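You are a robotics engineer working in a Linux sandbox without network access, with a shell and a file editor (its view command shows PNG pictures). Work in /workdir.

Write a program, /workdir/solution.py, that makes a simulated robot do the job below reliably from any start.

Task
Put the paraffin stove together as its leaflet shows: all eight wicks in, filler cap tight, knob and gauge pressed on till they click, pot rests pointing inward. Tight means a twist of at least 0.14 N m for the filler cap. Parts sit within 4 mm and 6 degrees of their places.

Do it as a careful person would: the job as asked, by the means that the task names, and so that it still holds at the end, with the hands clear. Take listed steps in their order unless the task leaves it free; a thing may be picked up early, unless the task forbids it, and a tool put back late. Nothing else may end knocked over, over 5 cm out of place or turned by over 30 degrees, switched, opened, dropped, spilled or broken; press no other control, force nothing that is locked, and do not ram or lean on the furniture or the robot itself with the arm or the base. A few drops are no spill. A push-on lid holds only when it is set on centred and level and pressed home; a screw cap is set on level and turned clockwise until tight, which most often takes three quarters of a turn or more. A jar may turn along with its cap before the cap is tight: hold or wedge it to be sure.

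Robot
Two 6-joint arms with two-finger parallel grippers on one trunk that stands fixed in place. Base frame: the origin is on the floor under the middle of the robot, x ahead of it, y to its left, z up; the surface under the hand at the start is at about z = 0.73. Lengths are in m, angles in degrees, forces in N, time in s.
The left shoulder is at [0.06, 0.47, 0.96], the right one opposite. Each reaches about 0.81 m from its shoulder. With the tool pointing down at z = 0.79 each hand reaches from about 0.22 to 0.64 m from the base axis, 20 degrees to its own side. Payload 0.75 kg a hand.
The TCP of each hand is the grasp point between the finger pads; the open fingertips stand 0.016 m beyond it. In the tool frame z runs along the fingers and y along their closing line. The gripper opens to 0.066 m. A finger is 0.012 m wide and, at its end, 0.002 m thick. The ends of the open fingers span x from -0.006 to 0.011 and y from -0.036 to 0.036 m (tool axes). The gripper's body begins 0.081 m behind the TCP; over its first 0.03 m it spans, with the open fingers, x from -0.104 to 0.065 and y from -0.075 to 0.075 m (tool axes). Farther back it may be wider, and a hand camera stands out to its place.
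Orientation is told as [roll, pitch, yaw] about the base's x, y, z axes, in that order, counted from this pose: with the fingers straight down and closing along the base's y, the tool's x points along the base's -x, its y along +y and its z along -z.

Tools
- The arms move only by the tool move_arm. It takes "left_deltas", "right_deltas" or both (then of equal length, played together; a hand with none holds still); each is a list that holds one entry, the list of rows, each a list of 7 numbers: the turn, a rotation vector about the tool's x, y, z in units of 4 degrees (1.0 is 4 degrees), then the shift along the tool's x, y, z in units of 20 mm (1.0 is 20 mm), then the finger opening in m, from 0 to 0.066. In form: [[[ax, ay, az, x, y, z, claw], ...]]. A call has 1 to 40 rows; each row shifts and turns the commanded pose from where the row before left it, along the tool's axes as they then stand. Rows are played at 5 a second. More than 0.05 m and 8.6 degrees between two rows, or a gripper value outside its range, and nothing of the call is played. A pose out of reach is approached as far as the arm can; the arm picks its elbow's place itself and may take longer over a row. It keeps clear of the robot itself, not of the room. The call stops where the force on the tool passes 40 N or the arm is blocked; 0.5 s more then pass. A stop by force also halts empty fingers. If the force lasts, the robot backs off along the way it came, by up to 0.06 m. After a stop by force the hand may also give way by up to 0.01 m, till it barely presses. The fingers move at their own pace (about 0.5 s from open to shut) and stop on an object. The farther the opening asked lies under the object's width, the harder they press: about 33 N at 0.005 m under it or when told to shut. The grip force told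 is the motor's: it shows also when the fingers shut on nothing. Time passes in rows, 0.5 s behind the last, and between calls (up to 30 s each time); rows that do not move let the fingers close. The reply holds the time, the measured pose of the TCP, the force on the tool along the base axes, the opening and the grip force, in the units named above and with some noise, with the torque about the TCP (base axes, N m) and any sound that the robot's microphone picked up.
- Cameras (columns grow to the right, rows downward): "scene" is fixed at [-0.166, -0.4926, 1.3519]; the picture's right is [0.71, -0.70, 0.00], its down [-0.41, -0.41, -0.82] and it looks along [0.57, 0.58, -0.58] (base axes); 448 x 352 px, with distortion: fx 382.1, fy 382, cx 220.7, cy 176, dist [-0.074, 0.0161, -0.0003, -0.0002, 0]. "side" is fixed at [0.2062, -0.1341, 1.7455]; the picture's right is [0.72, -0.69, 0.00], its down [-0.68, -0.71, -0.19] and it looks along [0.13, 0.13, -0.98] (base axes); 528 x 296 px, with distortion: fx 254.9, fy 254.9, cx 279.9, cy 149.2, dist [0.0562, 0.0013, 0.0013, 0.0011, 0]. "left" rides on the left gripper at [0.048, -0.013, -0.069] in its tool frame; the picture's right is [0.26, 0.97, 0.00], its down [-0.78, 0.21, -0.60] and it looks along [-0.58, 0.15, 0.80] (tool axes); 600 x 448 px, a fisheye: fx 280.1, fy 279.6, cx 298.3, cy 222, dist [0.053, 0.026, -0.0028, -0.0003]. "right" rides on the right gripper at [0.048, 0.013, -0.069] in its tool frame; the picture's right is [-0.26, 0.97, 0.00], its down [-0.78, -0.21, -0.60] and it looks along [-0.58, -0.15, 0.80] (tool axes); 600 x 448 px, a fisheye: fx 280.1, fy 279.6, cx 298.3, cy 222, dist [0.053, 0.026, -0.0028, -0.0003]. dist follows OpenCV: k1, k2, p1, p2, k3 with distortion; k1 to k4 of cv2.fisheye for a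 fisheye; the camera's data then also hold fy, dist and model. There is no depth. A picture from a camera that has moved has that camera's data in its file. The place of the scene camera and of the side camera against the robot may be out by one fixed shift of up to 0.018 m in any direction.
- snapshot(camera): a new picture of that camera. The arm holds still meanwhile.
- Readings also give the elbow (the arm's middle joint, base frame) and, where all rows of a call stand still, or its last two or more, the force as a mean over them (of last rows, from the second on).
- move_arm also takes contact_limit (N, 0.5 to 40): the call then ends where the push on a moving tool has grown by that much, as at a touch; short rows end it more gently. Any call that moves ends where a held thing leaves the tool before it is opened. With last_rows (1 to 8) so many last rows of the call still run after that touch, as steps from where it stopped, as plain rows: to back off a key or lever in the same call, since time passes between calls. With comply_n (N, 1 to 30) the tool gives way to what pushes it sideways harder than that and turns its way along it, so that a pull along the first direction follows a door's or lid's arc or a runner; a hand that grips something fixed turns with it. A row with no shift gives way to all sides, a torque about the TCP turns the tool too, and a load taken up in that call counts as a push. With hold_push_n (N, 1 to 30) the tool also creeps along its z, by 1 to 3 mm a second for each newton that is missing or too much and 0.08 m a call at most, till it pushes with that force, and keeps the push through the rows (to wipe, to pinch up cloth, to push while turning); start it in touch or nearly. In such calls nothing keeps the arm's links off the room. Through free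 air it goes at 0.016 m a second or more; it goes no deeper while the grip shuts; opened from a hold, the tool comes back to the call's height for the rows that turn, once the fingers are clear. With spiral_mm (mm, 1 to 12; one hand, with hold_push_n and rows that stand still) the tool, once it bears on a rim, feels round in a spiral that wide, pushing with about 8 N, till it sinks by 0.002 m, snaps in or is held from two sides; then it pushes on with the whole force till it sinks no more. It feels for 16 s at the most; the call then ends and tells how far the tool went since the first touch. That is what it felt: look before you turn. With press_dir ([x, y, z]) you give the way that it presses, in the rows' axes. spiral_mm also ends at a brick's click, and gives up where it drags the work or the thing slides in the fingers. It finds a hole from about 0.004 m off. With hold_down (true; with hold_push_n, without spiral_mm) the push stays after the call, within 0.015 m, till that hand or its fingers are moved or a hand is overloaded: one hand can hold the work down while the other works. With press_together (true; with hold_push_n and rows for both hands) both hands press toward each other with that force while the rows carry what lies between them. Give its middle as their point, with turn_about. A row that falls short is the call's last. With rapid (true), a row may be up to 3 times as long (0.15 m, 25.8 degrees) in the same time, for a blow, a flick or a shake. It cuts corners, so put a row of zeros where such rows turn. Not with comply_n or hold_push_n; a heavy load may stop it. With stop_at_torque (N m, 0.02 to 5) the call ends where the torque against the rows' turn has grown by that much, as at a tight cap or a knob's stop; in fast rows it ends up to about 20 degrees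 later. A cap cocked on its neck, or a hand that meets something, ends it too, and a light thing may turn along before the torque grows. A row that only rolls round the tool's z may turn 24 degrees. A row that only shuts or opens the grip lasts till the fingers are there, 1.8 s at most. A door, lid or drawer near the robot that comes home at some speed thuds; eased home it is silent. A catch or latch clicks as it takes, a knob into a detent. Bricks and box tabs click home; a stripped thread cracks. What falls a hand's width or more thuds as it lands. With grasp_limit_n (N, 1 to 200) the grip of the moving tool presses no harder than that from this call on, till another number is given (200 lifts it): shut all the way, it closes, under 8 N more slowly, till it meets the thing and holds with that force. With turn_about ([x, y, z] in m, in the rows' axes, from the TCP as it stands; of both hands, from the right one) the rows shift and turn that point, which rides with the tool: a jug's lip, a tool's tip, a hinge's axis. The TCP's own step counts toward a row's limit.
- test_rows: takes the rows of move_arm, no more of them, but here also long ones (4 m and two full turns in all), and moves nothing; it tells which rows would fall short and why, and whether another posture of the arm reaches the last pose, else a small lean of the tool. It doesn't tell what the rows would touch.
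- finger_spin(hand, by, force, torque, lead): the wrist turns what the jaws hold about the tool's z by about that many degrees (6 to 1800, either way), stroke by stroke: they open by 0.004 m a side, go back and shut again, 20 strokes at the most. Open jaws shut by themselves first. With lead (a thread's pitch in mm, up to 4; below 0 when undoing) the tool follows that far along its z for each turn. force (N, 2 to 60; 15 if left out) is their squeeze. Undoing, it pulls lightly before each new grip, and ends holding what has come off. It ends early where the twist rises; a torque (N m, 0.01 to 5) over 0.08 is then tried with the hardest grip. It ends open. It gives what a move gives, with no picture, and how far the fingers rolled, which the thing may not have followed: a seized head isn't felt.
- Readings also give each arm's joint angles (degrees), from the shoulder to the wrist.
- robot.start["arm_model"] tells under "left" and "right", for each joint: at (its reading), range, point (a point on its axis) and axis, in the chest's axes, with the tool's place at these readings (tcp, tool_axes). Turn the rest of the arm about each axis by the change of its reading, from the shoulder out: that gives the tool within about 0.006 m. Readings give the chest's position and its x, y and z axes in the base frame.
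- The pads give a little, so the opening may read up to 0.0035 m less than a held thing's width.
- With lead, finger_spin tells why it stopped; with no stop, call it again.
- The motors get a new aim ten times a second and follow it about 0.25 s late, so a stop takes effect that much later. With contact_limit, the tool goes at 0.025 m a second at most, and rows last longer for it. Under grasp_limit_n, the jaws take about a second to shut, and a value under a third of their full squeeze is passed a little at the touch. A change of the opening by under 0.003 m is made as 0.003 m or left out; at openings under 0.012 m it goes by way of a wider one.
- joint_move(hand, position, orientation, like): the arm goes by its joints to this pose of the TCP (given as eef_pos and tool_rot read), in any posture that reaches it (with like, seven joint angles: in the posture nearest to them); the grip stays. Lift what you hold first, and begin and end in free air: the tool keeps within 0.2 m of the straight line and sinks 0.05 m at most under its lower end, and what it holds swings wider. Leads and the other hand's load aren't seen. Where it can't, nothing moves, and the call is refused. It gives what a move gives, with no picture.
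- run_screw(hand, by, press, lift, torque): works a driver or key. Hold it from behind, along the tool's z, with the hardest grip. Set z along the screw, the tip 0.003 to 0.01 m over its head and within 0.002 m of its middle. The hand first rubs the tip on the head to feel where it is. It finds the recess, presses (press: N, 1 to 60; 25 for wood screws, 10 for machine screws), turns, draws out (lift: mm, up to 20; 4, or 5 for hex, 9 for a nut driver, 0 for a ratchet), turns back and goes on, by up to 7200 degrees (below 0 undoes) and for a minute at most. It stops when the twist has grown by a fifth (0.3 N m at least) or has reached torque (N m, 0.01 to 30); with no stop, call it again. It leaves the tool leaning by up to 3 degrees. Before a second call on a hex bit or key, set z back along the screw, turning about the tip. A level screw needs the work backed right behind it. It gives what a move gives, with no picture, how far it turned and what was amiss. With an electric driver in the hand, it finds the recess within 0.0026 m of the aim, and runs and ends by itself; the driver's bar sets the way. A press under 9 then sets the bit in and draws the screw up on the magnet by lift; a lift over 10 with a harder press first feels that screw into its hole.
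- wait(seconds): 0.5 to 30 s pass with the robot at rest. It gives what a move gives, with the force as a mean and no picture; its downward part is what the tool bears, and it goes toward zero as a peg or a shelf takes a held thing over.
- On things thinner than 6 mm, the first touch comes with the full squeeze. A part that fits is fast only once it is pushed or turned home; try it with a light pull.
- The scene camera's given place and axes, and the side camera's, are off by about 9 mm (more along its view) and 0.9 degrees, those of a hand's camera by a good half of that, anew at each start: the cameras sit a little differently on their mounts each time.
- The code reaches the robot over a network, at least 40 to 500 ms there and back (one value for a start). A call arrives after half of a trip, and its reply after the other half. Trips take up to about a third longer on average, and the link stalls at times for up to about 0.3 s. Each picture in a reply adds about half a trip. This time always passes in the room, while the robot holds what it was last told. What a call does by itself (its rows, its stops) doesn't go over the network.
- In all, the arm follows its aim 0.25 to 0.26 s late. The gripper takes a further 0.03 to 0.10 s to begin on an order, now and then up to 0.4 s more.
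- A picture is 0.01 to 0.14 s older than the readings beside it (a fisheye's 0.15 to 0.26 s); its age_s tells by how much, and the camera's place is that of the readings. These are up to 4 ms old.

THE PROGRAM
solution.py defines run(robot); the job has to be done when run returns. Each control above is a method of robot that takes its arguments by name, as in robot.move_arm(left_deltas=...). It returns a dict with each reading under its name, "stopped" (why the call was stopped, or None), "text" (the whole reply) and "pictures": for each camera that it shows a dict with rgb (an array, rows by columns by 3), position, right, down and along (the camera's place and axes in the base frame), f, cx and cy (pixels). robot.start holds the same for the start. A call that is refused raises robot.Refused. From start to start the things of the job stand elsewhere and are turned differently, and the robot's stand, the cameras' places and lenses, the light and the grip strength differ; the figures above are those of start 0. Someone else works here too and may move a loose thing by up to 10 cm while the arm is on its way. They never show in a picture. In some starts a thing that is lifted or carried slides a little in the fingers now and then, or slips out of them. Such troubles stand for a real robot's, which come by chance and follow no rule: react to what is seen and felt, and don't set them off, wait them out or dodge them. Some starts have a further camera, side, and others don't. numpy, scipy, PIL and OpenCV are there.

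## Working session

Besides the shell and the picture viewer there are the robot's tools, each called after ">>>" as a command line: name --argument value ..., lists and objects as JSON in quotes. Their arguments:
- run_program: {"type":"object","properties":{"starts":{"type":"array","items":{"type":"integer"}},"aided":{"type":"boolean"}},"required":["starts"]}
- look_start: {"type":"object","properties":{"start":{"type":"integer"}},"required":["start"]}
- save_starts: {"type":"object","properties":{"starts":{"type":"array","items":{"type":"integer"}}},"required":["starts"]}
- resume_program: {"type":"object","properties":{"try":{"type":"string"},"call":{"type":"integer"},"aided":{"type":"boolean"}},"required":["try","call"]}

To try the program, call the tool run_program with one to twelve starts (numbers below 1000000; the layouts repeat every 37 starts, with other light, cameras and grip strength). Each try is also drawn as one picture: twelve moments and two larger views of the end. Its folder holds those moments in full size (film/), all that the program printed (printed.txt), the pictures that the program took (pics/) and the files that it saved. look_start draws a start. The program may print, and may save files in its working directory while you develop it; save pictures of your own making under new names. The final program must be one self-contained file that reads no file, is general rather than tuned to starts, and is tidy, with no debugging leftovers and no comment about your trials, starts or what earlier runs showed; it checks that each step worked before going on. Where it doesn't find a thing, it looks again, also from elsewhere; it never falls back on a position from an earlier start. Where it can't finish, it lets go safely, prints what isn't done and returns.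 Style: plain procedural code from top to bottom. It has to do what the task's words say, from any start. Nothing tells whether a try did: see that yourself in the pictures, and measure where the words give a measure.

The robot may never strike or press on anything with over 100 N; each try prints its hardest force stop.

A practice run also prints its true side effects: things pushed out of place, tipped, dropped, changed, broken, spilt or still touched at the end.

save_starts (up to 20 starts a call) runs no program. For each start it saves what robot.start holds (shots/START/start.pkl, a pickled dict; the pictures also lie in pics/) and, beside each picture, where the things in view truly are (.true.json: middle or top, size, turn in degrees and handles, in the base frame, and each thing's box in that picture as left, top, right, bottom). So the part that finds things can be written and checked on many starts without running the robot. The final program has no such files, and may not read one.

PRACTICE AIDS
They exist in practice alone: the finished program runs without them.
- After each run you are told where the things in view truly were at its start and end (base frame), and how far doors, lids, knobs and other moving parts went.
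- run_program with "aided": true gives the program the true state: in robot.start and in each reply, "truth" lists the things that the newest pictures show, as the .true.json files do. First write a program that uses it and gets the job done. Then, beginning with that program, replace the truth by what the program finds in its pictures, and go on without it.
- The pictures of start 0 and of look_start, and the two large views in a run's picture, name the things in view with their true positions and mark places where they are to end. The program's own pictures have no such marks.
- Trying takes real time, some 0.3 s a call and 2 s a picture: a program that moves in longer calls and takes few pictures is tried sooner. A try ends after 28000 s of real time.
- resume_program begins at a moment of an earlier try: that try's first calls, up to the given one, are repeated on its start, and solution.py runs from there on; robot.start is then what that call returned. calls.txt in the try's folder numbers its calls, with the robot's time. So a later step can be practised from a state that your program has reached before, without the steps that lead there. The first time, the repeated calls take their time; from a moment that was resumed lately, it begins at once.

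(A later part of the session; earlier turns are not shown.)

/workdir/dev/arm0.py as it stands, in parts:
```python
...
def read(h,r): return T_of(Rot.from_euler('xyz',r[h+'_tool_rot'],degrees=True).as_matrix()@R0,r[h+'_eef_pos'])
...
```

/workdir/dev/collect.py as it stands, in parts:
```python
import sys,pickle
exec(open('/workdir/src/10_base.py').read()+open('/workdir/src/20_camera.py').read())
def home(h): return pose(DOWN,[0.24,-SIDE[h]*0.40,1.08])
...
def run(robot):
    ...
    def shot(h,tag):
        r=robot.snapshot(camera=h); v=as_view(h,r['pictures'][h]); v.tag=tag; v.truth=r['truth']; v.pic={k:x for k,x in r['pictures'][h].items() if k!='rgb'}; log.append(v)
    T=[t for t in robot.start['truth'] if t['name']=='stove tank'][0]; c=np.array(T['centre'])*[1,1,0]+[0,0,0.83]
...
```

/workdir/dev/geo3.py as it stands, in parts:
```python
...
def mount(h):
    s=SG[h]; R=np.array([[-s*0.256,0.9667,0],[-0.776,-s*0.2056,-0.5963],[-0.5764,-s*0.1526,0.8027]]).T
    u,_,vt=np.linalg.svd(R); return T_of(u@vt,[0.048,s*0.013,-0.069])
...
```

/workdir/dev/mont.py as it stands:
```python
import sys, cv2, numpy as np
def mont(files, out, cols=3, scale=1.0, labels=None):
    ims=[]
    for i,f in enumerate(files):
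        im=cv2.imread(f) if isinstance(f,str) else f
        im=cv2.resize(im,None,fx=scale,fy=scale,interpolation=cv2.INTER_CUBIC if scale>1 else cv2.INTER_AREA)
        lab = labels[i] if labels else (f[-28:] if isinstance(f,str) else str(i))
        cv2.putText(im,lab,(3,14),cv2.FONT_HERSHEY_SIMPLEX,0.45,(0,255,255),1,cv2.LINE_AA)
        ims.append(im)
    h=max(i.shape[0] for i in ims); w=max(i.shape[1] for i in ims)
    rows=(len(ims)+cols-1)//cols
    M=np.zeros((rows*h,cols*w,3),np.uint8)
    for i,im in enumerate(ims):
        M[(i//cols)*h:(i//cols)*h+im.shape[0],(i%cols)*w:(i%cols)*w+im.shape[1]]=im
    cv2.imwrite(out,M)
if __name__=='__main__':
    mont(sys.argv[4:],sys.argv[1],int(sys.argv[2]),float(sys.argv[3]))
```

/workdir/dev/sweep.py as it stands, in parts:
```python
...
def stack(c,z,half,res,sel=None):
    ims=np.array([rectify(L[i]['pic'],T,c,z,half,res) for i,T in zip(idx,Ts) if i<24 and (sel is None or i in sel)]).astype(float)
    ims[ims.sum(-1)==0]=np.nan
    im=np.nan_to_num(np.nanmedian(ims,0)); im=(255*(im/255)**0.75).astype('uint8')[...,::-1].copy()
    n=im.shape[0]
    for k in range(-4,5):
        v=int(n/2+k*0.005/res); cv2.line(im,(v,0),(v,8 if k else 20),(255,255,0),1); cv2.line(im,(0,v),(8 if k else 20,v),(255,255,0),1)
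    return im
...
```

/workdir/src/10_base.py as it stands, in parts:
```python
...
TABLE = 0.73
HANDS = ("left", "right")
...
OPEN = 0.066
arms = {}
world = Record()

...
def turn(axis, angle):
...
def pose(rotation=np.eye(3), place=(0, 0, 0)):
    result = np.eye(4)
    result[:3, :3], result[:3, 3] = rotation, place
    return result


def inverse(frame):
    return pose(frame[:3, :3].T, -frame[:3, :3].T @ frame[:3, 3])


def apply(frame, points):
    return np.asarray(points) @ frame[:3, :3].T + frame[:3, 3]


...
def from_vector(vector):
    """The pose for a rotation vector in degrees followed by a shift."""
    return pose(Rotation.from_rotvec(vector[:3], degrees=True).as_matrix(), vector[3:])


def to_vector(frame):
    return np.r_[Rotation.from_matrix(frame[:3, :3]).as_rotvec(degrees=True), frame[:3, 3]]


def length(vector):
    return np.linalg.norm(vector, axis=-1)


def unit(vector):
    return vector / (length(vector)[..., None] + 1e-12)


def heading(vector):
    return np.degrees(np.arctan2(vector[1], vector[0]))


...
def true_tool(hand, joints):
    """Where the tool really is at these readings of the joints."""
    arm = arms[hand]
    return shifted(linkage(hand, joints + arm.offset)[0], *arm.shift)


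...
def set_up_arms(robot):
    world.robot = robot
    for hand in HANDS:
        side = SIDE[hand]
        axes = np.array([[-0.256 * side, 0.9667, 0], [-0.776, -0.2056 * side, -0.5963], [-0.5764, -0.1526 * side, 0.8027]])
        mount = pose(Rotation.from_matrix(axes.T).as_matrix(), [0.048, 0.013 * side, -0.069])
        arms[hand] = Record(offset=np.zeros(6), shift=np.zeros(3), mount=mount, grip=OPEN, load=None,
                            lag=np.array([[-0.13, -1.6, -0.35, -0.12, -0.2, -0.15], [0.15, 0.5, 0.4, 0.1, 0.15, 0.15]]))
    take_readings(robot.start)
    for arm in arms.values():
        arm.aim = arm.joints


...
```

```bash
cd /workdir; cat > src/20_camera.py <<'E'

# ---------------------------------------------------------------- pictures

# Colours as lightness, log(red / green) and log(green / blue), against the burner plate's grey.
TINTS = {"brass": ((0.0, 0.28, 0.95), (2.0, 0.22, 0.42)), "green": ((-0.8, -0.65, 0.2), (1.0, 0.32, 0.25)),
         "red": ((-0.3, 1.05, 0.0), (1.0, 0.42, 0.3)), "white": ((0.35, 0.0, 0.03), (0.5, 0.09, 0.11)),
         "black": ((-1.25, 0.0, 0.0), (0.55, 0.16, 0.18)), "grey": ((-0.6, 0.03, 0.03), (0.55, 0.1, 0.11))}
# Which way the colour changes on crossing an edge into the thing; "any" takes every change.
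STEPS = {"any": (0, 0, 0), "dark": (-1, 0, 0), "light": (1, 0, 0), "brass": (0, 0.4, 0.9), "red": (0, 1, 0),
         "plain": (0, -0.4, -0.9), "unred": (0, -1, 0)}

# A finger's corners in mm: across, out from its pad, and along the tool.
FINGER = np.array([[-2.3, 0, 16], [8.5, 0, 16], [8.5, 2.2, 16], [-2.3, 2.2, 16], [16.7, 4, -25], [16.7, 20, -25],
                   [-16, 4, -25], [-16, 20, -25], [-26, 7, -54], [-26, 24, -54], [19, 6, -40], [19, 25, -40]])
KNUCKLE = np.array([[x, out, z] for out in (6, 27) for x, z in ((18, -38), (26, -49), (27, -58), (19, -64), (-18, -62))])
FINGER_LINES = [((-1.56, 0, 14), (-24.25, 6.33, -48), (-1, 0, 0), 24, 7),
                ((8.88, 2.65, 14), (16.66, 19.82, -25), (0, 1, 0.4), 20, -99),
                ((0, -0.18, 15.42), (7, -0.22, 15.38), (0, 0, 1), 4, 15),
                ((5, 6.27, -56.28), (14, 6.25, -56.28), (0, 0, 1), 6, 38),
                ((7.8, 4.76, -30), (10.07, 5.96, -42), (-1, 0, 0), 6, 38)]


def on_finger(points, width, side):
    return (np.asarray(points) / 1000 + [0, width / 2, 0]) * [1, side, 1]


def project(view, points):
    """Pixels of points given in the camera's frame."""
    radius = length(points[..., :2]) + 1e-12
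    angle = np.arctan2(radius, points[..., 2])
    scale = angle * np.polyval([*view.dist[::-1], 1], angle ** 2) / radius
    return view.centre + view.focal * points[..., :2] * scale[..., None]


def pixels_of(view, points):
    return project(view, apply(inverse(view.camera), points))


def sample(image, pixels):
    """The image's values at pixels of any array shape; zero outside of it."""
    flat = pixels.reshape(-1, 2).astype(np.float32)
    rows = np.resize(flat, (len(flat) // 1000 + 1, 1000, 2))
    values = cv2.remap(image, rows[..., 0], rows[..., 1], cv2.INTER_LINEAR)
    return values.reshape(-1, *image.shape[2:])[:len(flat)].reshape(pixels.shape[:-1] + image.shape[2:])


def outline_of(view, points):
    """The filled outline of a convex body whose corners are given in the tool's frame."""
    between = points[:, None, None] + np.linspace(0, 0.5, 5)[:, None] * (points[None, :, None] - points[:, None, None])
    pixels = project(view, apply(inverse(arms[view.hand].mount), between.reshape(-1, 3)))
    mask = np.zeros(view.rgb.shape[:2], np.uint8)
    return cv2.fillConvexPoly(mask, cv2.convexHull(pixels.round().astype(np.int32)), 1)


def refresh(view):
    """Brings a view up to date with the calibration: its place, its colours and what the fingers leave free."""
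    arm = arms[view.hand]
    view.tool = true_tool(view.hand, view.joints)
    view.camera = view.tool @ arm.mount
    rgb = np.log(view.rgb.astype(np.float32) / arm.grey.astype(np.float32) + 0.07)
    view.colour = np.dstack([rgb.mean(axis=2), rgb[..., 0] - rgb[..., 1], rgb[..., 1] - rgb[..., 2]])
    rows, columns = np.indices(view.rgb.shape[:2])
    hidden = np.hypot(columns - view.centre[0], rows - view.centre[1]) > 326
    hidden[[0, -1]] = hidden[:, [0, -1]] = True
    for side in (-1, 1):
        for corners in (FINGER, KNUCKLE):
            hidden |= outline_of(view, on_finger(corners, view.width, side)) > 0
    view.free = 1 - cv2.dilate(hidden.astype(np.float32), np.ones((5, 5)))
    return view


def as_view(hand, picture):
    arm = arms[hand]
    return refresh(Record(hand=hand, rgb=picture["rgb"], joints=arm.joints, width=arm.width, dist=picture["dist"],
                          focal=np.array([picture["f"], picture["fy"]]), centre=np.array([picture["cx"], picture["cy"]])))


def snap(hand):
    return as_view(hand, world.robot.snapshot(camera=hand)["pictures"][hand])


def likeness(colour, tint):
    """From 0 to 1, how much each pixel looks like a tint."""
    middle, spread = TINTS[tint]
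    return 1 / (1 + (((colour - np.float32(middle)) / np.float32(spread)) ** 2).sum(axis=-1) ** 2)


# ---------------------------------------------------------------- fitting outlines to pictures
# An outline has a row for each point on an edge: place, direction along, direction outward, colour step.

def arc(middle, radius, step, count, first=0.0, last=360.0, outward=1):
    angles = np.radians(first + (last - first) * (np.arange(count) + 0.5) / count)
    out = np.stack([np.cos(angles), np.sin(angles), 0 * angles], axis=1)
    return np.hstack([middle + radius * out, out @ turn("z", 90).T, outward * out, np.tile(STEPS[step], (count, 1))])


def line(start, end, outward, step, count):
    start, end = np.asarray(start, float), np.asarray(end, float)
    places = start + np.outer((np.arange(count) + 0.5) / count, end - start)
    return np.hstack([places, np.tile([*unit(end - start), *outward, *STEPS[step]], (count, 1))])


def edge_strengths(view, to_camera, outline, reach):
    """For each point: its pixel, its normal, and how strong an edge there is at offsets along that normal."""
    pixels, along, out = (project(view, apply(to_camera, outline[:, :3] + 1e-4 * step))
                          for step in (0, outline[:, 3:6], outline[:, 6:9]))
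    along = unit(along - pixels)
    normals = along[:, ::-1] * [1, -1]
    normals *= np.sign(((out - pixels) * normals).sum(axis=1))[:, None]
    offsets = np.arange(-reach - 2, reach + 2.01, 0.25)
    spots = pixels[:, None] + offsets[:, None] * normals[:, None]
    profile = sum(sample(view.colour, spots + k * along[:, None]) for k in (-1, 0, 1)) / 3
    slope = -4 * ndimage.gaussian_filter1d(profile, 2.5, axis=1, order=1)
    steps = outline[:, None, 9:]
    strength = np.where(steps.any(axis=2), (slope * steps).sum(axis=2), length(slope))
    seen = ndimage.minimum_filter1d(sample(view.free, spots), 9, axis=1) > 0.5
    return pixels, normals, offsets[8:-8], (strength * seen)[:, 8:-8], seen[:, len(offsets) // 2]


def edge_misses(view, to_camera, outline, reach):
    """How far, in pixels, each visible point lies from the strongest edge near it, and how that changes with its pose."""
    pixels, normals, offsets, strength, seen = edge_strengths(view, to_camera, outline, reach)
    best = np.clip((strength * (1 - 0.4 * (offsets / reach) ** 2)).argmax(axis=1), 1, len(offsets) - 2)
    before, peak, after = (strength[np.arange(len(best)), best + k] for k in (-1, 0, 1))
    found = (peak > 0.025) & (peak > 0.97 * np.maximum(before, after))
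    misses = offsets[best] + np.clip(0.125 * (before - after) / np.minimum(before - 2 * peak + after, -1e-9), -0.3, 0.3)
    nudges = np.diag([0.01] * 3 + [1e-5] * 3)
    slopes = [((project(view, apply(to_camera @ from_vector(nudge), outline[:, :3])) - pixels) * normals).sum(axis=1)
              / nudge.sum() for nudge in nudges]
    return misses[found], np.array(slopes).T[found], np.count_nonzero(seen | found)


def fit_outline(views, outline_from, guess, spread, reaches=(6, 5, 4, 3, 2, 1.5), start=None):
    """The pose near the guess at which a thing's outline lies on the edges in these views.

    spread gives the doubt about the guess: three turns and three shifts along the thing's own axes.
    Returns the pose, the share of the visible points that lie on an edge, their number and what they tell.
    """
    frame, prior = guess if start is None else start, np.diag(1 / np.square(spread))
    for reach in reaches:
        found = []
        for view in views:
            to_camera = inverse(view.camera) @ frame
            found.append(edge_misses(view, to_camera, outline_from(inverse(to_camera)[:3, 3], view), reach))
        misses, slopes = (np.concatenate([each[k] for each in found]) for k in (0, 1))
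        gone, change = to_vector(inverse(guess) @ frame), np.zeros(6)
        for width in (1.0, 0.5, 0.3, 0.2, 0.2, 0.2):
            weights = 4 / (1 + ((misses - slopes @ change) / (width * reach)) ** 2)
            told = slopes.T @ (slopes * weights[:, None])
            change = np.linalg.solve(told + prior, slopes.T @ (weights * misses) - prior @ gone)
        frame = frame @ from_vector(change)
    count = np.count_nonzero(np.abs(misses - slopes @ change) < 0.7)
    return Record(pose=frame, share=count / max(sum(each[2] for each in found), 1), count=count, told=told)


def best_of(views, outline_from, frames):
    """Of several poses, the one whose outline lies on the strongest edges."""
    totals = np.zeros(len(frames))
    for view in views:
        outline = outline_from(apply(inverse(frames[len(frames) // 2]), view.camera[:3, 3]), view)
        to_cameras = inverse(view.camera) @ np.array(frames)
        pixels, out = (project(view, np.einsum("fij,pj->fpi", to_cameras[:, :3, :3], outline[:, :3] + 1e-4 * step)
                               + to_cameras[:, None, :3, 3]) for step in (0, outline[:, 6:9]))
        soft, across = cv2.GaussianBlur(view.colour, (0, 0), 1.2), 2.5 * unit(out - pixels)
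        change = sample(soft, pixels - across) - sample(soft, pixels + across)
        steps = outline[:, 9:]
        strength = np.where(steps.any(axis=1), (change * steps).sum(axis=2), length(change))
        totals += (np.clip(strength, 0, 0.6) * sample(view.free, pixels)).sum(axis=1)
    return frames[totals.argmax()]


def grid(*axes):
    return np.stack(np.meshgrid(*axes, indexing="ij"), axis=-1).reshape(-1, len(axes))

E
cat > src/30_calib.py <<'E'

# ---------------------------------------------------------------- the tank
# Its frame has the origin on the table under its middle.

TUBES = [0.034 * turn("z", 22.5 + 45 * k)[:, 0] + [0, 0, 0.1] for k in range(8)]
SOCKETS = [0.084 * turn("z", 90 * k)[:, 0] + [0, 0, 0.095] for k in range(4)]
NECK = np.array([0.068, -0.068, 0.070])
KNOB_SPINDLE = np.array([-0.068, -0.068, 0.068])
GAUGE_SPINDLE = np.array([0.068, 0.068, 0.068])
DECK, PLATE, RIM = 0.056, 0.0923, 0.099


def at_height(point, height):
    return np.array([point[0], point[1], height])


def behind(points, eye, radius, bottom, top, middle=(0, 0)):
    """Which points an upright cylinder hides from the eye."""
    levels = np.linspace(bottom, top, 12)[:, None]
    shares = (levels - points[:, 2]) / (eye[2] - points[:, 2])
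    crossings = points[:, :2] + shares[..., None] * (eye[:2] - points[:, :2])
    return ((length(crossings - middle) < radius) & (shares > 0.005) & (shares < 1)).any(axis=0)


def tank_outline(eye, view):
    """The edges of the tank, and of the parts on it so far, that show from a place in its frame."""
    facing = heading(eye)
    hidden = np.degrees(np.arccos(min(1, 0.066 / length(eye[:2])))) + 6
    edges = [arc([0, 0, RIM], 0.0646, "any", 60, facing + hidden, facing + 360 - hidden)]
    for tube in TUBES:
        facing = heading(eye - tube)
        edges += [arc(tube, 0.00645, "brass", 8, facing + 90, facing + 270),
                  arc(at_height(tube, PLATE), 0.00645, "brass", 8, facing - 78, facing + 78)]
    edges += [arc(at_height(KNOB_SPINDLE, DECK), 0.0173, "red", 24), arc(at_height(GAUGE_SPINDLE, DECK), 0.0175, "red", 24)]
    if "cap" not in world.done:
        edges.append(arc(NECK, 0.0087, "plain", 20))
    for socket in SOCKETS:
        for k in range(4):
            out, along = turn("z", 90 * k).T[:2]
            half, step = (0.0085, "any") if out @ (eye - socket) < 0 else (0.006, "dark")
            edges.append(line(socket + half * out - 0.006 * along, socket + half * out + 0.006 * along, out, step, 4))
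    outline = np.concatenate(edges)
    return outline[~behind(outline[:, :3], eye, 0.063, 0.088, RIM) | (outline[:, 2] > 0.09)]


def from_above(views, tint, xs, ys, height):
    """How much each spot of a level plane looks like a tint: a map for each view, and where that view sees."""
    spots = grid(xs, ys, [height]).reshape(len(xs), len(ys), 3)
    maps, seen = [], []
    for view in views:
        pixels = pixels_of(view, spots)
        seen.append(sample(view.free, pixels) * (apply(inverse(view.camera), spots)[..., 2] > 0.02))
        maps.append(sample(likeness(view.colour, tint), pixels) * seen[-1])
    return np.array(maps), np.array(seen)


def stamp(spots, radius, cell):
    """A filter kernel that takes the mean over discs round these spots."""
    size = int(np.ceil((np.abs(spots).max() + radius) / cell))
    cells = grid(*[np.arange(-size, size + 1) * cell] * 2)
    inside = np.clip((radius - length(cells[:, None] - np.asarray(spots)[:, :2]).min(axis=1)) / cell + 0.5, 0, 1)
    return (inside / inside.sum()).reshape(2 * size + 1, -1).astype(np.float32)


def filtered(image, kernel):
    return cv2.filter2D(image, -1, kernel, borderType=cv2.BORDER_CONSTANT)


def spot_tank(view, middle, half):
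    """A rough pose of the tank in a view, searched within half of a place, and how well it matches."""
    cell = 0.002
    xs, ys = (np.arange(m - half - 0.11, m + half + 0.11, cell) for m in middle[:2])
    brass, green, red, white = (from_above([view], tint, xs, ys, TABLE + height)[0][0] for tint, height in
                                (("brass", 0.097), ("green", DECK), ("red", DECK), ("white", DECK)))
    best = (-1, None)
    for yaw in range(0, 360, 5):
        axes = turn("z", yaw)[:2]
        if yaw < 45:
            ring = np.array(TUBES) @ axes.T
            tubes = filtered(brass, stamp(ring, 0.007, cell)) - filtered(brass, stamp(ring @ turn("z", 22.5)[:2, :2], 0.004, cell))
            world.rings = [tubes] if yaw == 0 else world.rings + [tubes]
        discs = [axes @ KNOB_SPINDLE], [axes @ GAUGE_SPINDLE], [axes @ [-0.068, 0.068, 0]]
        corners = sum(filtered(image, stamp(disc, 0.016, cell)) for image, disc in zip((red, white - green, green), discs))
        match = world.rings[yaw % 45 // 5] * (1 + corners)
        row, column = np.unravel_index(match.argmax(), match.shape)
        if match[row, column] > best[0]:
            best = match[row, column], pose(turn("z", yaw), [xs[row], ys[column], TABLE])
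    return best


# ---------------------------------------------------------------- calibration

def finger_outline(eye, view):
    edges = []
    for side in (-1, 1):
        for start, end, outward, count, least in FINGER_LINES:
            if 1000 * (view.width / 2 - side * eye[1]) > least:
                edges.append(line(*on_finger([start, end], view.width, side), np.multiply(outward, [1, side, 1]), "dark", count))
    return np.concatenate(edges)


def fit_fingers(hand, views):
    """Finds how the camera sits on the hand from the outline of the fingers."""
    arm = arms[hand]
    for view in views:
        view.camera, view.free = arm.mount, np.ones_like(view.free)
    steps = np.arange(-0.014, 0.0141, 0.002)
    start = best_of(views, finger_outline, [pose(place=shift) for shift in grid(steps, steps, steps)])
    fit = fit_outline(views, finger_outline, np.eye(4), [0.8] * 3 + [0.007] * 3, (10, 8, 6, 4, 3, 2, 1.5), start)
    arm.mount = inverse(fit.pose) @ arm.mount
    return fit
E
python3 - <<'E'
s=open('/workdir/src/10_base.py').read().replace("mount=mount, grip=OPEN, load=None,","mount=mount, grey=np.full(3, 150.0), grip=OPEN, load=None,").replace("world = Record()","world = Record(done=set())")
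open('/workdir/src/10_base.py','w').write(s)
E
cat > dev/env.py <<'E'
import glob,pickle,sys,time
sys.path.insert(0,'/workdir/dev')
for _f in sorted(glob.glob('/workdir/src/*.py')): exec(compile(open(_f).read(),_f,'exec'))
from mont import mont
np.set_printoptions(precision=2,suppress=True,linewidth=200)
def load(s):
    set_up_arms(Record(start=pickle.load(open(f'/workdir/shots/{s}/start.pkl','rb'))))
    tr,L=pickle.load(open(sorted(glob.glob(f'/workdir/runs/*_start{s}/survey.pkl'))[-1],'rb'))
    return tr,[refresh(v) for v in L]
def draw(view,frame,outline_from,scale=2,crop=None,col=(0,0,255)):
    im=cv2.resize(view.rgb[...,::-1],None,fx=scale,fy=scale,interpolation=cv2.INTER_CUBIC)
    U=pixels_of(view,apply(frame,outline_from(apply(inverse(frame),view.camera[:3,3]),view)[:,:3]))
    for u in U: cv2.circle(im,tuple(((u+0.5)*scale-0.5).round().astype(int).tolist()),1,col,-1)
    if crop:
        c=((U.min(0)+U.max(0))/2*scale).astype(int); x0=np.clip(c[0]-crop//2,0,im.shape[1]-crop); y0=np.clip(c[1]-crop//2,0,im.shape[0]-crop); im=im[y0:y0+crop,x0:x0+crop].copy()
    return im
E
cat > /tmp/t.py <<'E'
import sys; sys.path.insert(0,'/workdir/dev')
from env import *
ims=[]
for s in range(12):
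    tr,L=load(s); o=[]
    for h in HANDS:
        M=arms[h].mount; t=time.time(); f=fit_fingers(h,[v for v in L if v.hand==h and v.tag=='fing']); d=to_vector(arms[h].mount@inverse(M))
        o+=[d[:3],d[3:]*1000,'%.2f'%f.share,'%.1fs'%(time.time()-t)]
    print(s,*o)
    if s<2:
        for i in (3,14,16): v=refresh(L[i]); ims.append((v.rgb[...,::-1]*(0.5+0.5*v.free[...,None])+60*(1-v.free[...,None])*[0,0,1]).astype('u1'))
print(np.sqrt(np.diag(np.linalg.inv(f.told)))*[1,1,1,1000,1000,1000])
mont(ims,'v/a.png',3,1)
E
python3 /tmp/t.py
```

```text
0 [-0.05 -0.04 -0.23] [-3.79 -0.99 -0.88] 0.94 0.4s [0.39 0.11 0.02] [-0.59 -2.96 -0.95] 0.96 0.4s
1 [-0.05  0.38 -0.28] [  2.47  -2.74 -13.07] 1.00 0.3s [ 0.37 -0.45  0.23] [-9.19  4.24  1.73] 0.97 0.3s
2 [-0.99 -0.05  0.27] [-3.59  6.83 -0.76] 0.98 0.4s [-0.15  0.21  0.44] [ 0.18 -2.72  2.07] 0.95 0.4s
3 [-0.38  0.11 -0.3 ] [ 2.24  0.09 -5.42] 0.94 0.3s [ 0.03 -0.16  0.36] [ 3.14 -3.88 -7.51] 0.97 0.3s
4 [ 0.26 -0.04  0.45] [ 2.7   3.88 -1.29] 0.96 0.3s [ 0.16 -0.27 -0.05] [ 3.7  -1.86 -1.73] 0.96 0.3s
5 [-0.44  0.5  -0.06] [-6.27  4.56  5.55] 0.94 0.3s [-0.05 -0.09 -0.01] [ 3.9   0.68 -2.57] 0.97 0.3s
6 [-0.29  0.35 -0.31] [3.37 2.01 1.5 ] 0.96 0.3s [ 0.08  0.11 -0.06] [-5.63  0.84  7.36] 0.95 0.3s
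7 [-0.16  0.09 -0.66] [-8.81  9.28 12.72] 1.00 0.3s [ 0.07  0.32 -0.34] [-1.68  6.79  5.74] 0.92 0.3s
8 [-0.27 -0.04 -0.48] [ 0.76 -0.6   3.53] 1.00 0.3s [-0.05 -0.04 -0.21] [-0.05  1.05  2.45] 0.99 0.3s
9 [-0.32 -0.48 -0.33] [  4.21   0.02 -11.62] 0.96 0.4s [ 0.1  -0.23  0.33] [0.8  6.51 2.86] 0.93 0.4s
10 [-0.1   0.29 -0.49] [-2.39  1.77  7.8 ] 0.83 0.3s [-0.06  0.05  0.34] [ 1.62 -0.35 -1.84] 0.86 0.3s
11 [ 0.   -0.22 -0.22] [ 1.67 -0.33 -0.42] 0.94 0.3s [ 0.72 -0.21  0.47] [ 9.14 -0.76  3.56] 0.97 0.4s
[0.08 0.08 0.09 0.05 0.04 0.09]
```

View /workdir/v/a.png

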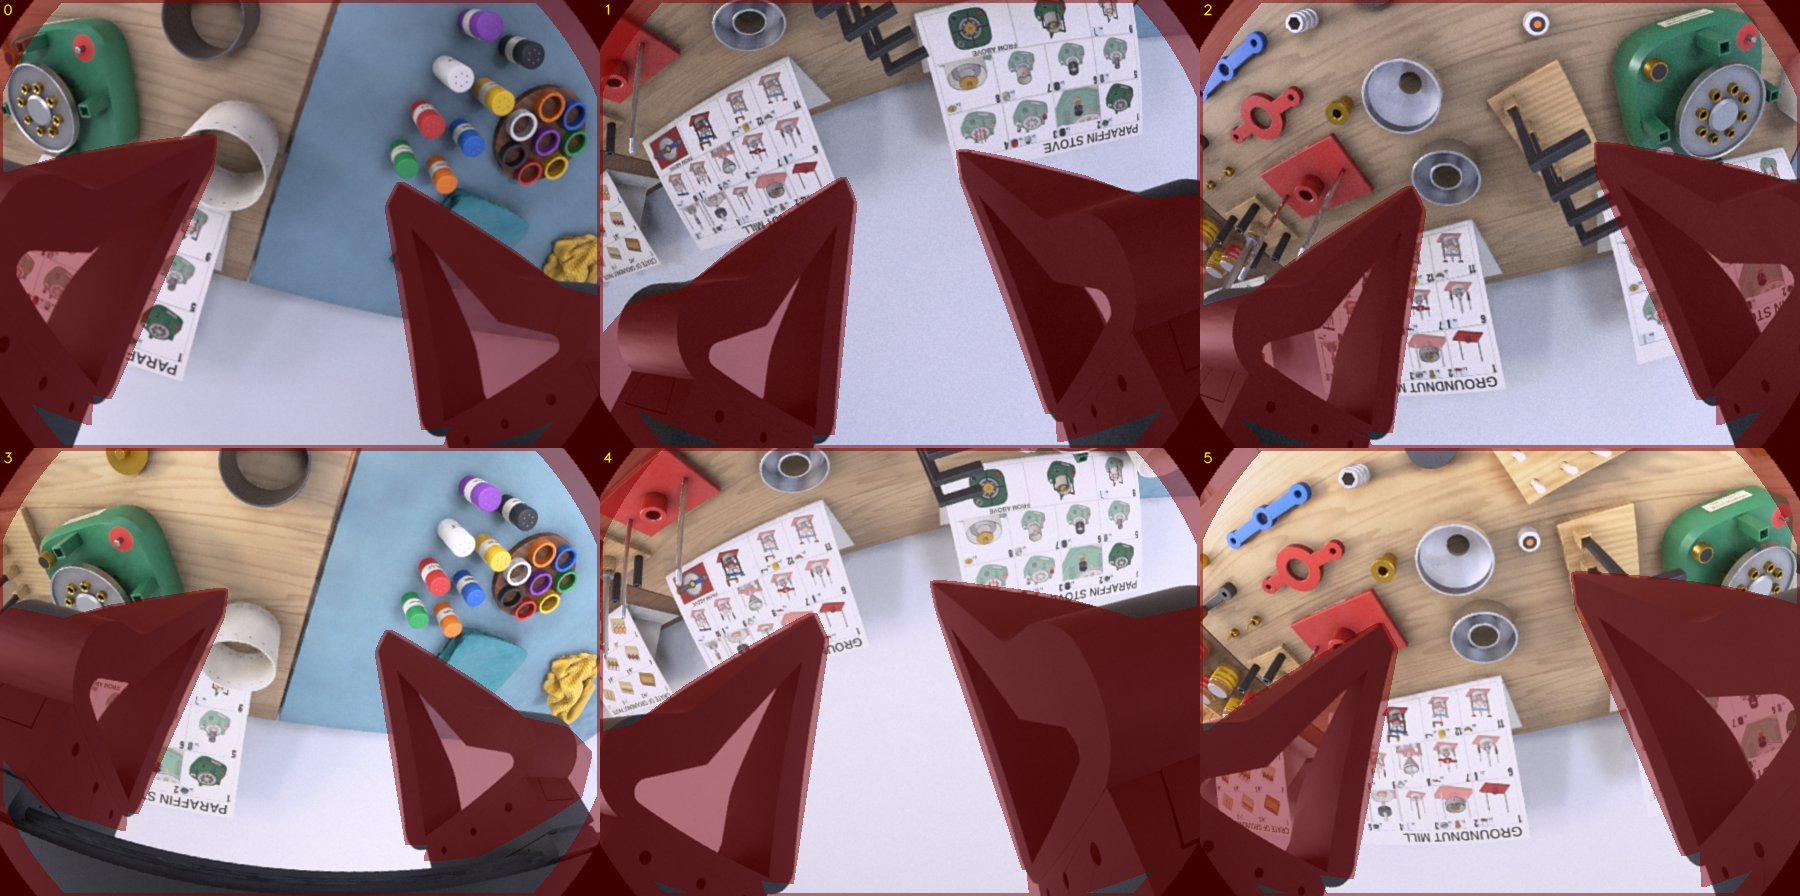

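```bash
cd /workdir && ls && wc -l src/*.py dev/*.py && cat src/10_base.py
```

```text
dev
pics
runs
shots
solution.py
src
start0
v
  219 src/10_base.py
  174 src/20_camera.py
  111 src/30_calib.py
   39 dev/arm0.py
   31 dev/cam.py
   29 dev/collect.py
   16 dev/env.py
   18 dev/fing1.py
   44 dev/fing2.py
   18 dev/fr1.py
  109 dev/geo1.py
   41 dev/geo2.py
   46 dev/geo3.py
   24 dev/geo4.py
   17 dev/geo5.py
   28 dev/kin.py
   16 dev/lay.py
   50 dev/lib.py
   17 dev/mont.py
   20 dev/plot.py
    5 dev/show.py
   15 dev/sweep.py
 1087 total
"""Puts the paraffin stove together with two arms, guided by the hand cameras."""
from types import SimpleNamespace as Record

import cv2
import numpy as np
from scipy import ndimage
from scipy.optimize import least_squares
from scipy.spatial.transform import Rotation

# Lengths are in m and angles in degrees. A pose is a 4 x 4 matrix.
TABLE = 0.73
HANDS = ("left", "right")
SIDE = {"left": -1, "right": 1}
SHOULDER = {"left": np.array([0.06, 0.47, 0.96]), "right": np.array([0.06, -0.47, 0.96])}
DOWN = np.diag([-1.0, 1.0, -1.0])
FLANGE = np.array([[0.0, 0, 1], [0, 1, 0], [-1, 0, 0]])
JOINT_LOW = np.array([-170, -95, 14, -165, 12, -168])
JOINT_HIGH = np.array([170, 68, 170, 165, 121, 168])
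OPEN = 0.066

arms = {}
world = Record(done=set())


class Trouble(Exception):
    """A step did not work out; its caller may try again."""


# ---------------------------------------------------------------- geometry

def turn(axis, angle):
    c, s = np.cos(np.radians(angle)), np.sin(np.radians(angle))
    if axis == "x":
        return np.array([[1, 0, 0], [0, c, -s], [0, s, c]])
    if axis == "y":
        return np.array([[c, 0, s], [0, 1, 0], [-s, 0, c]])
    return np.array([[c, -s, 0], [s, c, 0], [0, 0, 1]])


def pose(rotation=np.eye(3), place=(0, 0, 0)):
    result = np.eye(4)
    result[:3, :3], result[:3, 3] = rotation, place
    return result


def inverse(frame):
    return pose(frame[:3, :3].T, -frame[:3, :3].T @ frame[:3, 3])


def apply(frame, points):
    return np.asarray(points) @ frame[:3, :3].T + frame[:3, 3]


def shifted(frame, x=0.0, y=0.0, z=0.0):
    return pose(place=(x, y, z)) @ frame


def from_vector(vector):
    """The pose for a rotation vector in degrees followed by a shift."""
    return pose(Rotation.from_rotvec(vector[:3], degrees=True).as_matrix(), vector[3:])


def to_vector(frame):
    return np.r_[Rotation.from_matrix(frame[:3, :3]).as_rotvec(degrees=True), frame[:3, 3]]


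def length(vector):
    return np.linalg.norm(vector, axis=-1)


def unit(vector):
    return vector / (length(vector)[..., None] + 1e-12)


def heading(vector):
    return np.degrees(np.arctan2(vector[1], vector[0]))


def wrap(angle, period=360):
    return (angle + period / 2) % period - period / 2


def leaning(bearing, lean, roll=0.0):
    """Tool axes with the fingers tipped from straight down toward a bearing."""
    return turn("z", bearing) @ turn("y", -lean) @ DOWN @ turn("z", roll)


# ---------------------------------------------------------------- the arms

def linkage(hand, joints):
    """The tool's pose, and a point and the axis of each joint."""
    side, shoulder = SIDE[hand], SHOULDER[hand]
    upper = turn("z", side * joints[0]) @ turn("y", joints[1])
    elbow = shoulder + upper @ [0.06, 0, 0.3]
    lower = upper @ turn("y", joints[2] - 90)
    wrist = elbow + 0.3 * lower[:, 0]
    bent = lower @ turn("x", side * joints[3]) @ turn("y", joints[4])
    tool = pose(bent @ turn("x", side * joints[5]) @ FLANGE, wrist + 0.2 * bent[:, 0])
    axes = [[0, 0, side], upper[:, 1], upper[:, 1], side * lower[:, 0], bent[:, 1], side * bent[:, 0]]
    return tool, np.array([shoulder, shoulder, elbow, wrist, wrist, wrist]), np.array(axes)


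def solve_joints(hand, tool):
    """The elbow-up joint angles for a tool pose, or None where the arm is too short."""
    side = SIDE[hand]
    wrist = tool[:3, 3] - 0.2 * tool[:3, 2] - SHOULDER[hand]
    upper, lower, span = np.hypot(0.06, 0.3), 0.3, length(wrist)
    if not 0.05 < span < upper + lower:
        return None
    rise = np.arcsin(wrist[2] / span)
    up = np.degrees(rise + np.arccos((upper ** 2 + span ** 2 - lower ** 2) / (2 * upper * span)))
    fore = np.degrees(rise - np.arccos((lower ** 2 + span ** 2 - upper ** 2) / (2 * lower * span)))
    lift = 90 - up - np.degrees(np.arctan(0.2))
    rest = (turn("z", heading(wrist)) @ turn("y", -fore)).T @ tool[:3, :3] @ FLANGE.T
    swing, bend, roll = np.degrees([np.arctan2(rest[1, 0], -rest[2, 0]), np.arccos(np.clip(rest[0, 0], -1, 1)),
                                    np.arctan2(rest[0, 1], rest[0, 2])])
    return np.array([side * heading(wrist), lift, 90 - lift - fore, side * swing, bend, side * roll])


def true_tool(hand, joints):
    """Where the tool really is at these readings of the joints."""
    arm = arms[hand]
    return shifted(linkage(hand, joints + arm.offset)[0], *arm.shift)


def tool_now(hand):
    return true_tool(hand, arms[hand].joints)


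def joints_for(hand, tool):
    """The readings at which the tool really is at this pose, or None where it is out of reach."""
    arm = arms[hand]
    joints = solve_joints(hand, shifted(tool, *-arm.shift))
    if joints is None:
        return None
    joints = joints - arm.offset
    return joints if np.all((JOINT_LOW < joints) & (joints < JOINT_HIGH)) else None


def take_readings(reply):
    for hand, arm in arms.items():
        axes = Rotation.from_euler("xyz", reply[hand + "_tool_rot"], degrees=True).as_matrix() @ DOWN
        arm.joints = solve_joints(hand, pose(axes, reply[hand + "_eef_pos"]))
        arm.width = reply[hand + "_grip_width"]
        arm.force = np.array(reply[hand + "_wrist_force"])


def set_up_arms(robot):
    world.robot = robot
    for hand in HANDS:
        side = SIDE[hand]
        axes = np.array([[-0.256 * side, 0.9667, 0], [-0.776, -0.2056 * side, -0.5963], [-0.5764, -0.1526 * side, 0.8027]])
        mount = pose(Rotation.from_matrix(axes.T).as_matrix(), [0.048, 0.013 * side, -0.069])
        arms[hand] = Record(offset=np.zeros(6), shift=np.zeros(3), mount=mount, grey=np.full(3, 150.0), grip=OPEN, load=None,
                            lag=np.array([[-0.13, -1.6, -0.35, -0.12, -0.2, -0.15], [0.15, 0.5, 0.4, 0.1, 0.15, 0.15]]))
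    take_readings(robot.start)
    for arm in arms.values():
        arm.aim = arm.joints


def send(hand, aims, grip=None, **options):
    """Plays a list of commanded joint angles, one row each, and returns the last reply."""
    arm = arms[hand]
    arm.grip = arm.grip if grip is None else float(np.clip(grip, 0, OPEN))
    frames = [linkage(hand, joints)[0] for joints in [arm.aim, *aims]]
    rows = [(to_vector(inverse(a) @ b) / [4, 4, 4, 0.02, 0.02, 0.02]).tolist() + [arm.grip]
            for a, b in zip(frames, frames[1:])]
    arm.aim = aims[-1]
    for first in range(0, len(rows), 40):
        reply = world.robot.move_arm(**{hand + "_deltas": [rows[first:first + 40]]}, **options)
        take_readings(reply)
        if reply["stopped"]:
            arm.aim = arm.joints
            break
    return reply


def in_rows(hand, start, corners, step=0.035, angle=7.0):
    """Cuts a path of joint angles into steps that fit into a row."""
    aims = []
    for end in corners:
        frames = [linkage(hand, start + (end - start) * share)[0] for share in np.linspace(0, 1, 6)]
        moves = np.array([to_vector(inverse(a) @ b) for a, b in zip(frames, frames[1:])])
        count = int(np.ceil(5 * max(length(moves[:, :3]).max() / angle, length(moves[:, 3:]).max() / step, 0.1)))
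        aims += [start + (end - start) * k / count for k in range(1, count + 1)]
        start = end
    return aims


def joint_lags(hand, joints):
    """How far each joint stays behind its command when it turns backward and forward."""
    reach = length(linkage(hand, joints)[1][3, :2] - SHOULDER[hand][:2])
    return arms[hand].lag + np.outer([-5.0, -2.5], [0, reach - 0.48, 0, 0, 0, 0])


def follow(hand, corners, step=0.035, grip=None, free=True, **options):
    """Moves through these joint angles, leading each joint by its friction; free moves refine that lead."""
    arm = arms[hand]
    path = in_rows(hand, arm.joints, corners, step)
    aims, way = [], np.zeros(6)
    for before, joints in zip([arm.joints] + path, path):
        change = joints - before
        way = np.where(np.abs(change) * len(path) > [0.02, 0.06, 0.05, 0.1, 0.1, 0.3], np.sign(change), way)
        back, forth = joint_lags(hand, joints)
        aims.append(joints + (forth + back) / 2 + way * (forth - back) / 2)
    if free:
        aims += [aims[-1] + [0, 0, 0, 0, 0, 1.6], aims[-1]]
    reply = send(hand, in_rows(hand, arm.aim, aims, 0.048, 8.4), grip, **options)
    if free and reply["stopped"]:
        raise Trouble("the %s arm was stopped: %s" % (hand, reply["stopped"]))
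    if free:
        miss = np.clip(path[-1] - arm.joints, -0.4, 0.4)
        arm.lag += 0.4 * miss * [way < 0, way > 0]
    return reply


def set_grip(hand, opening, **options):
    return send(hand, [arms[hand].aim] * 3, opening, **options)
```

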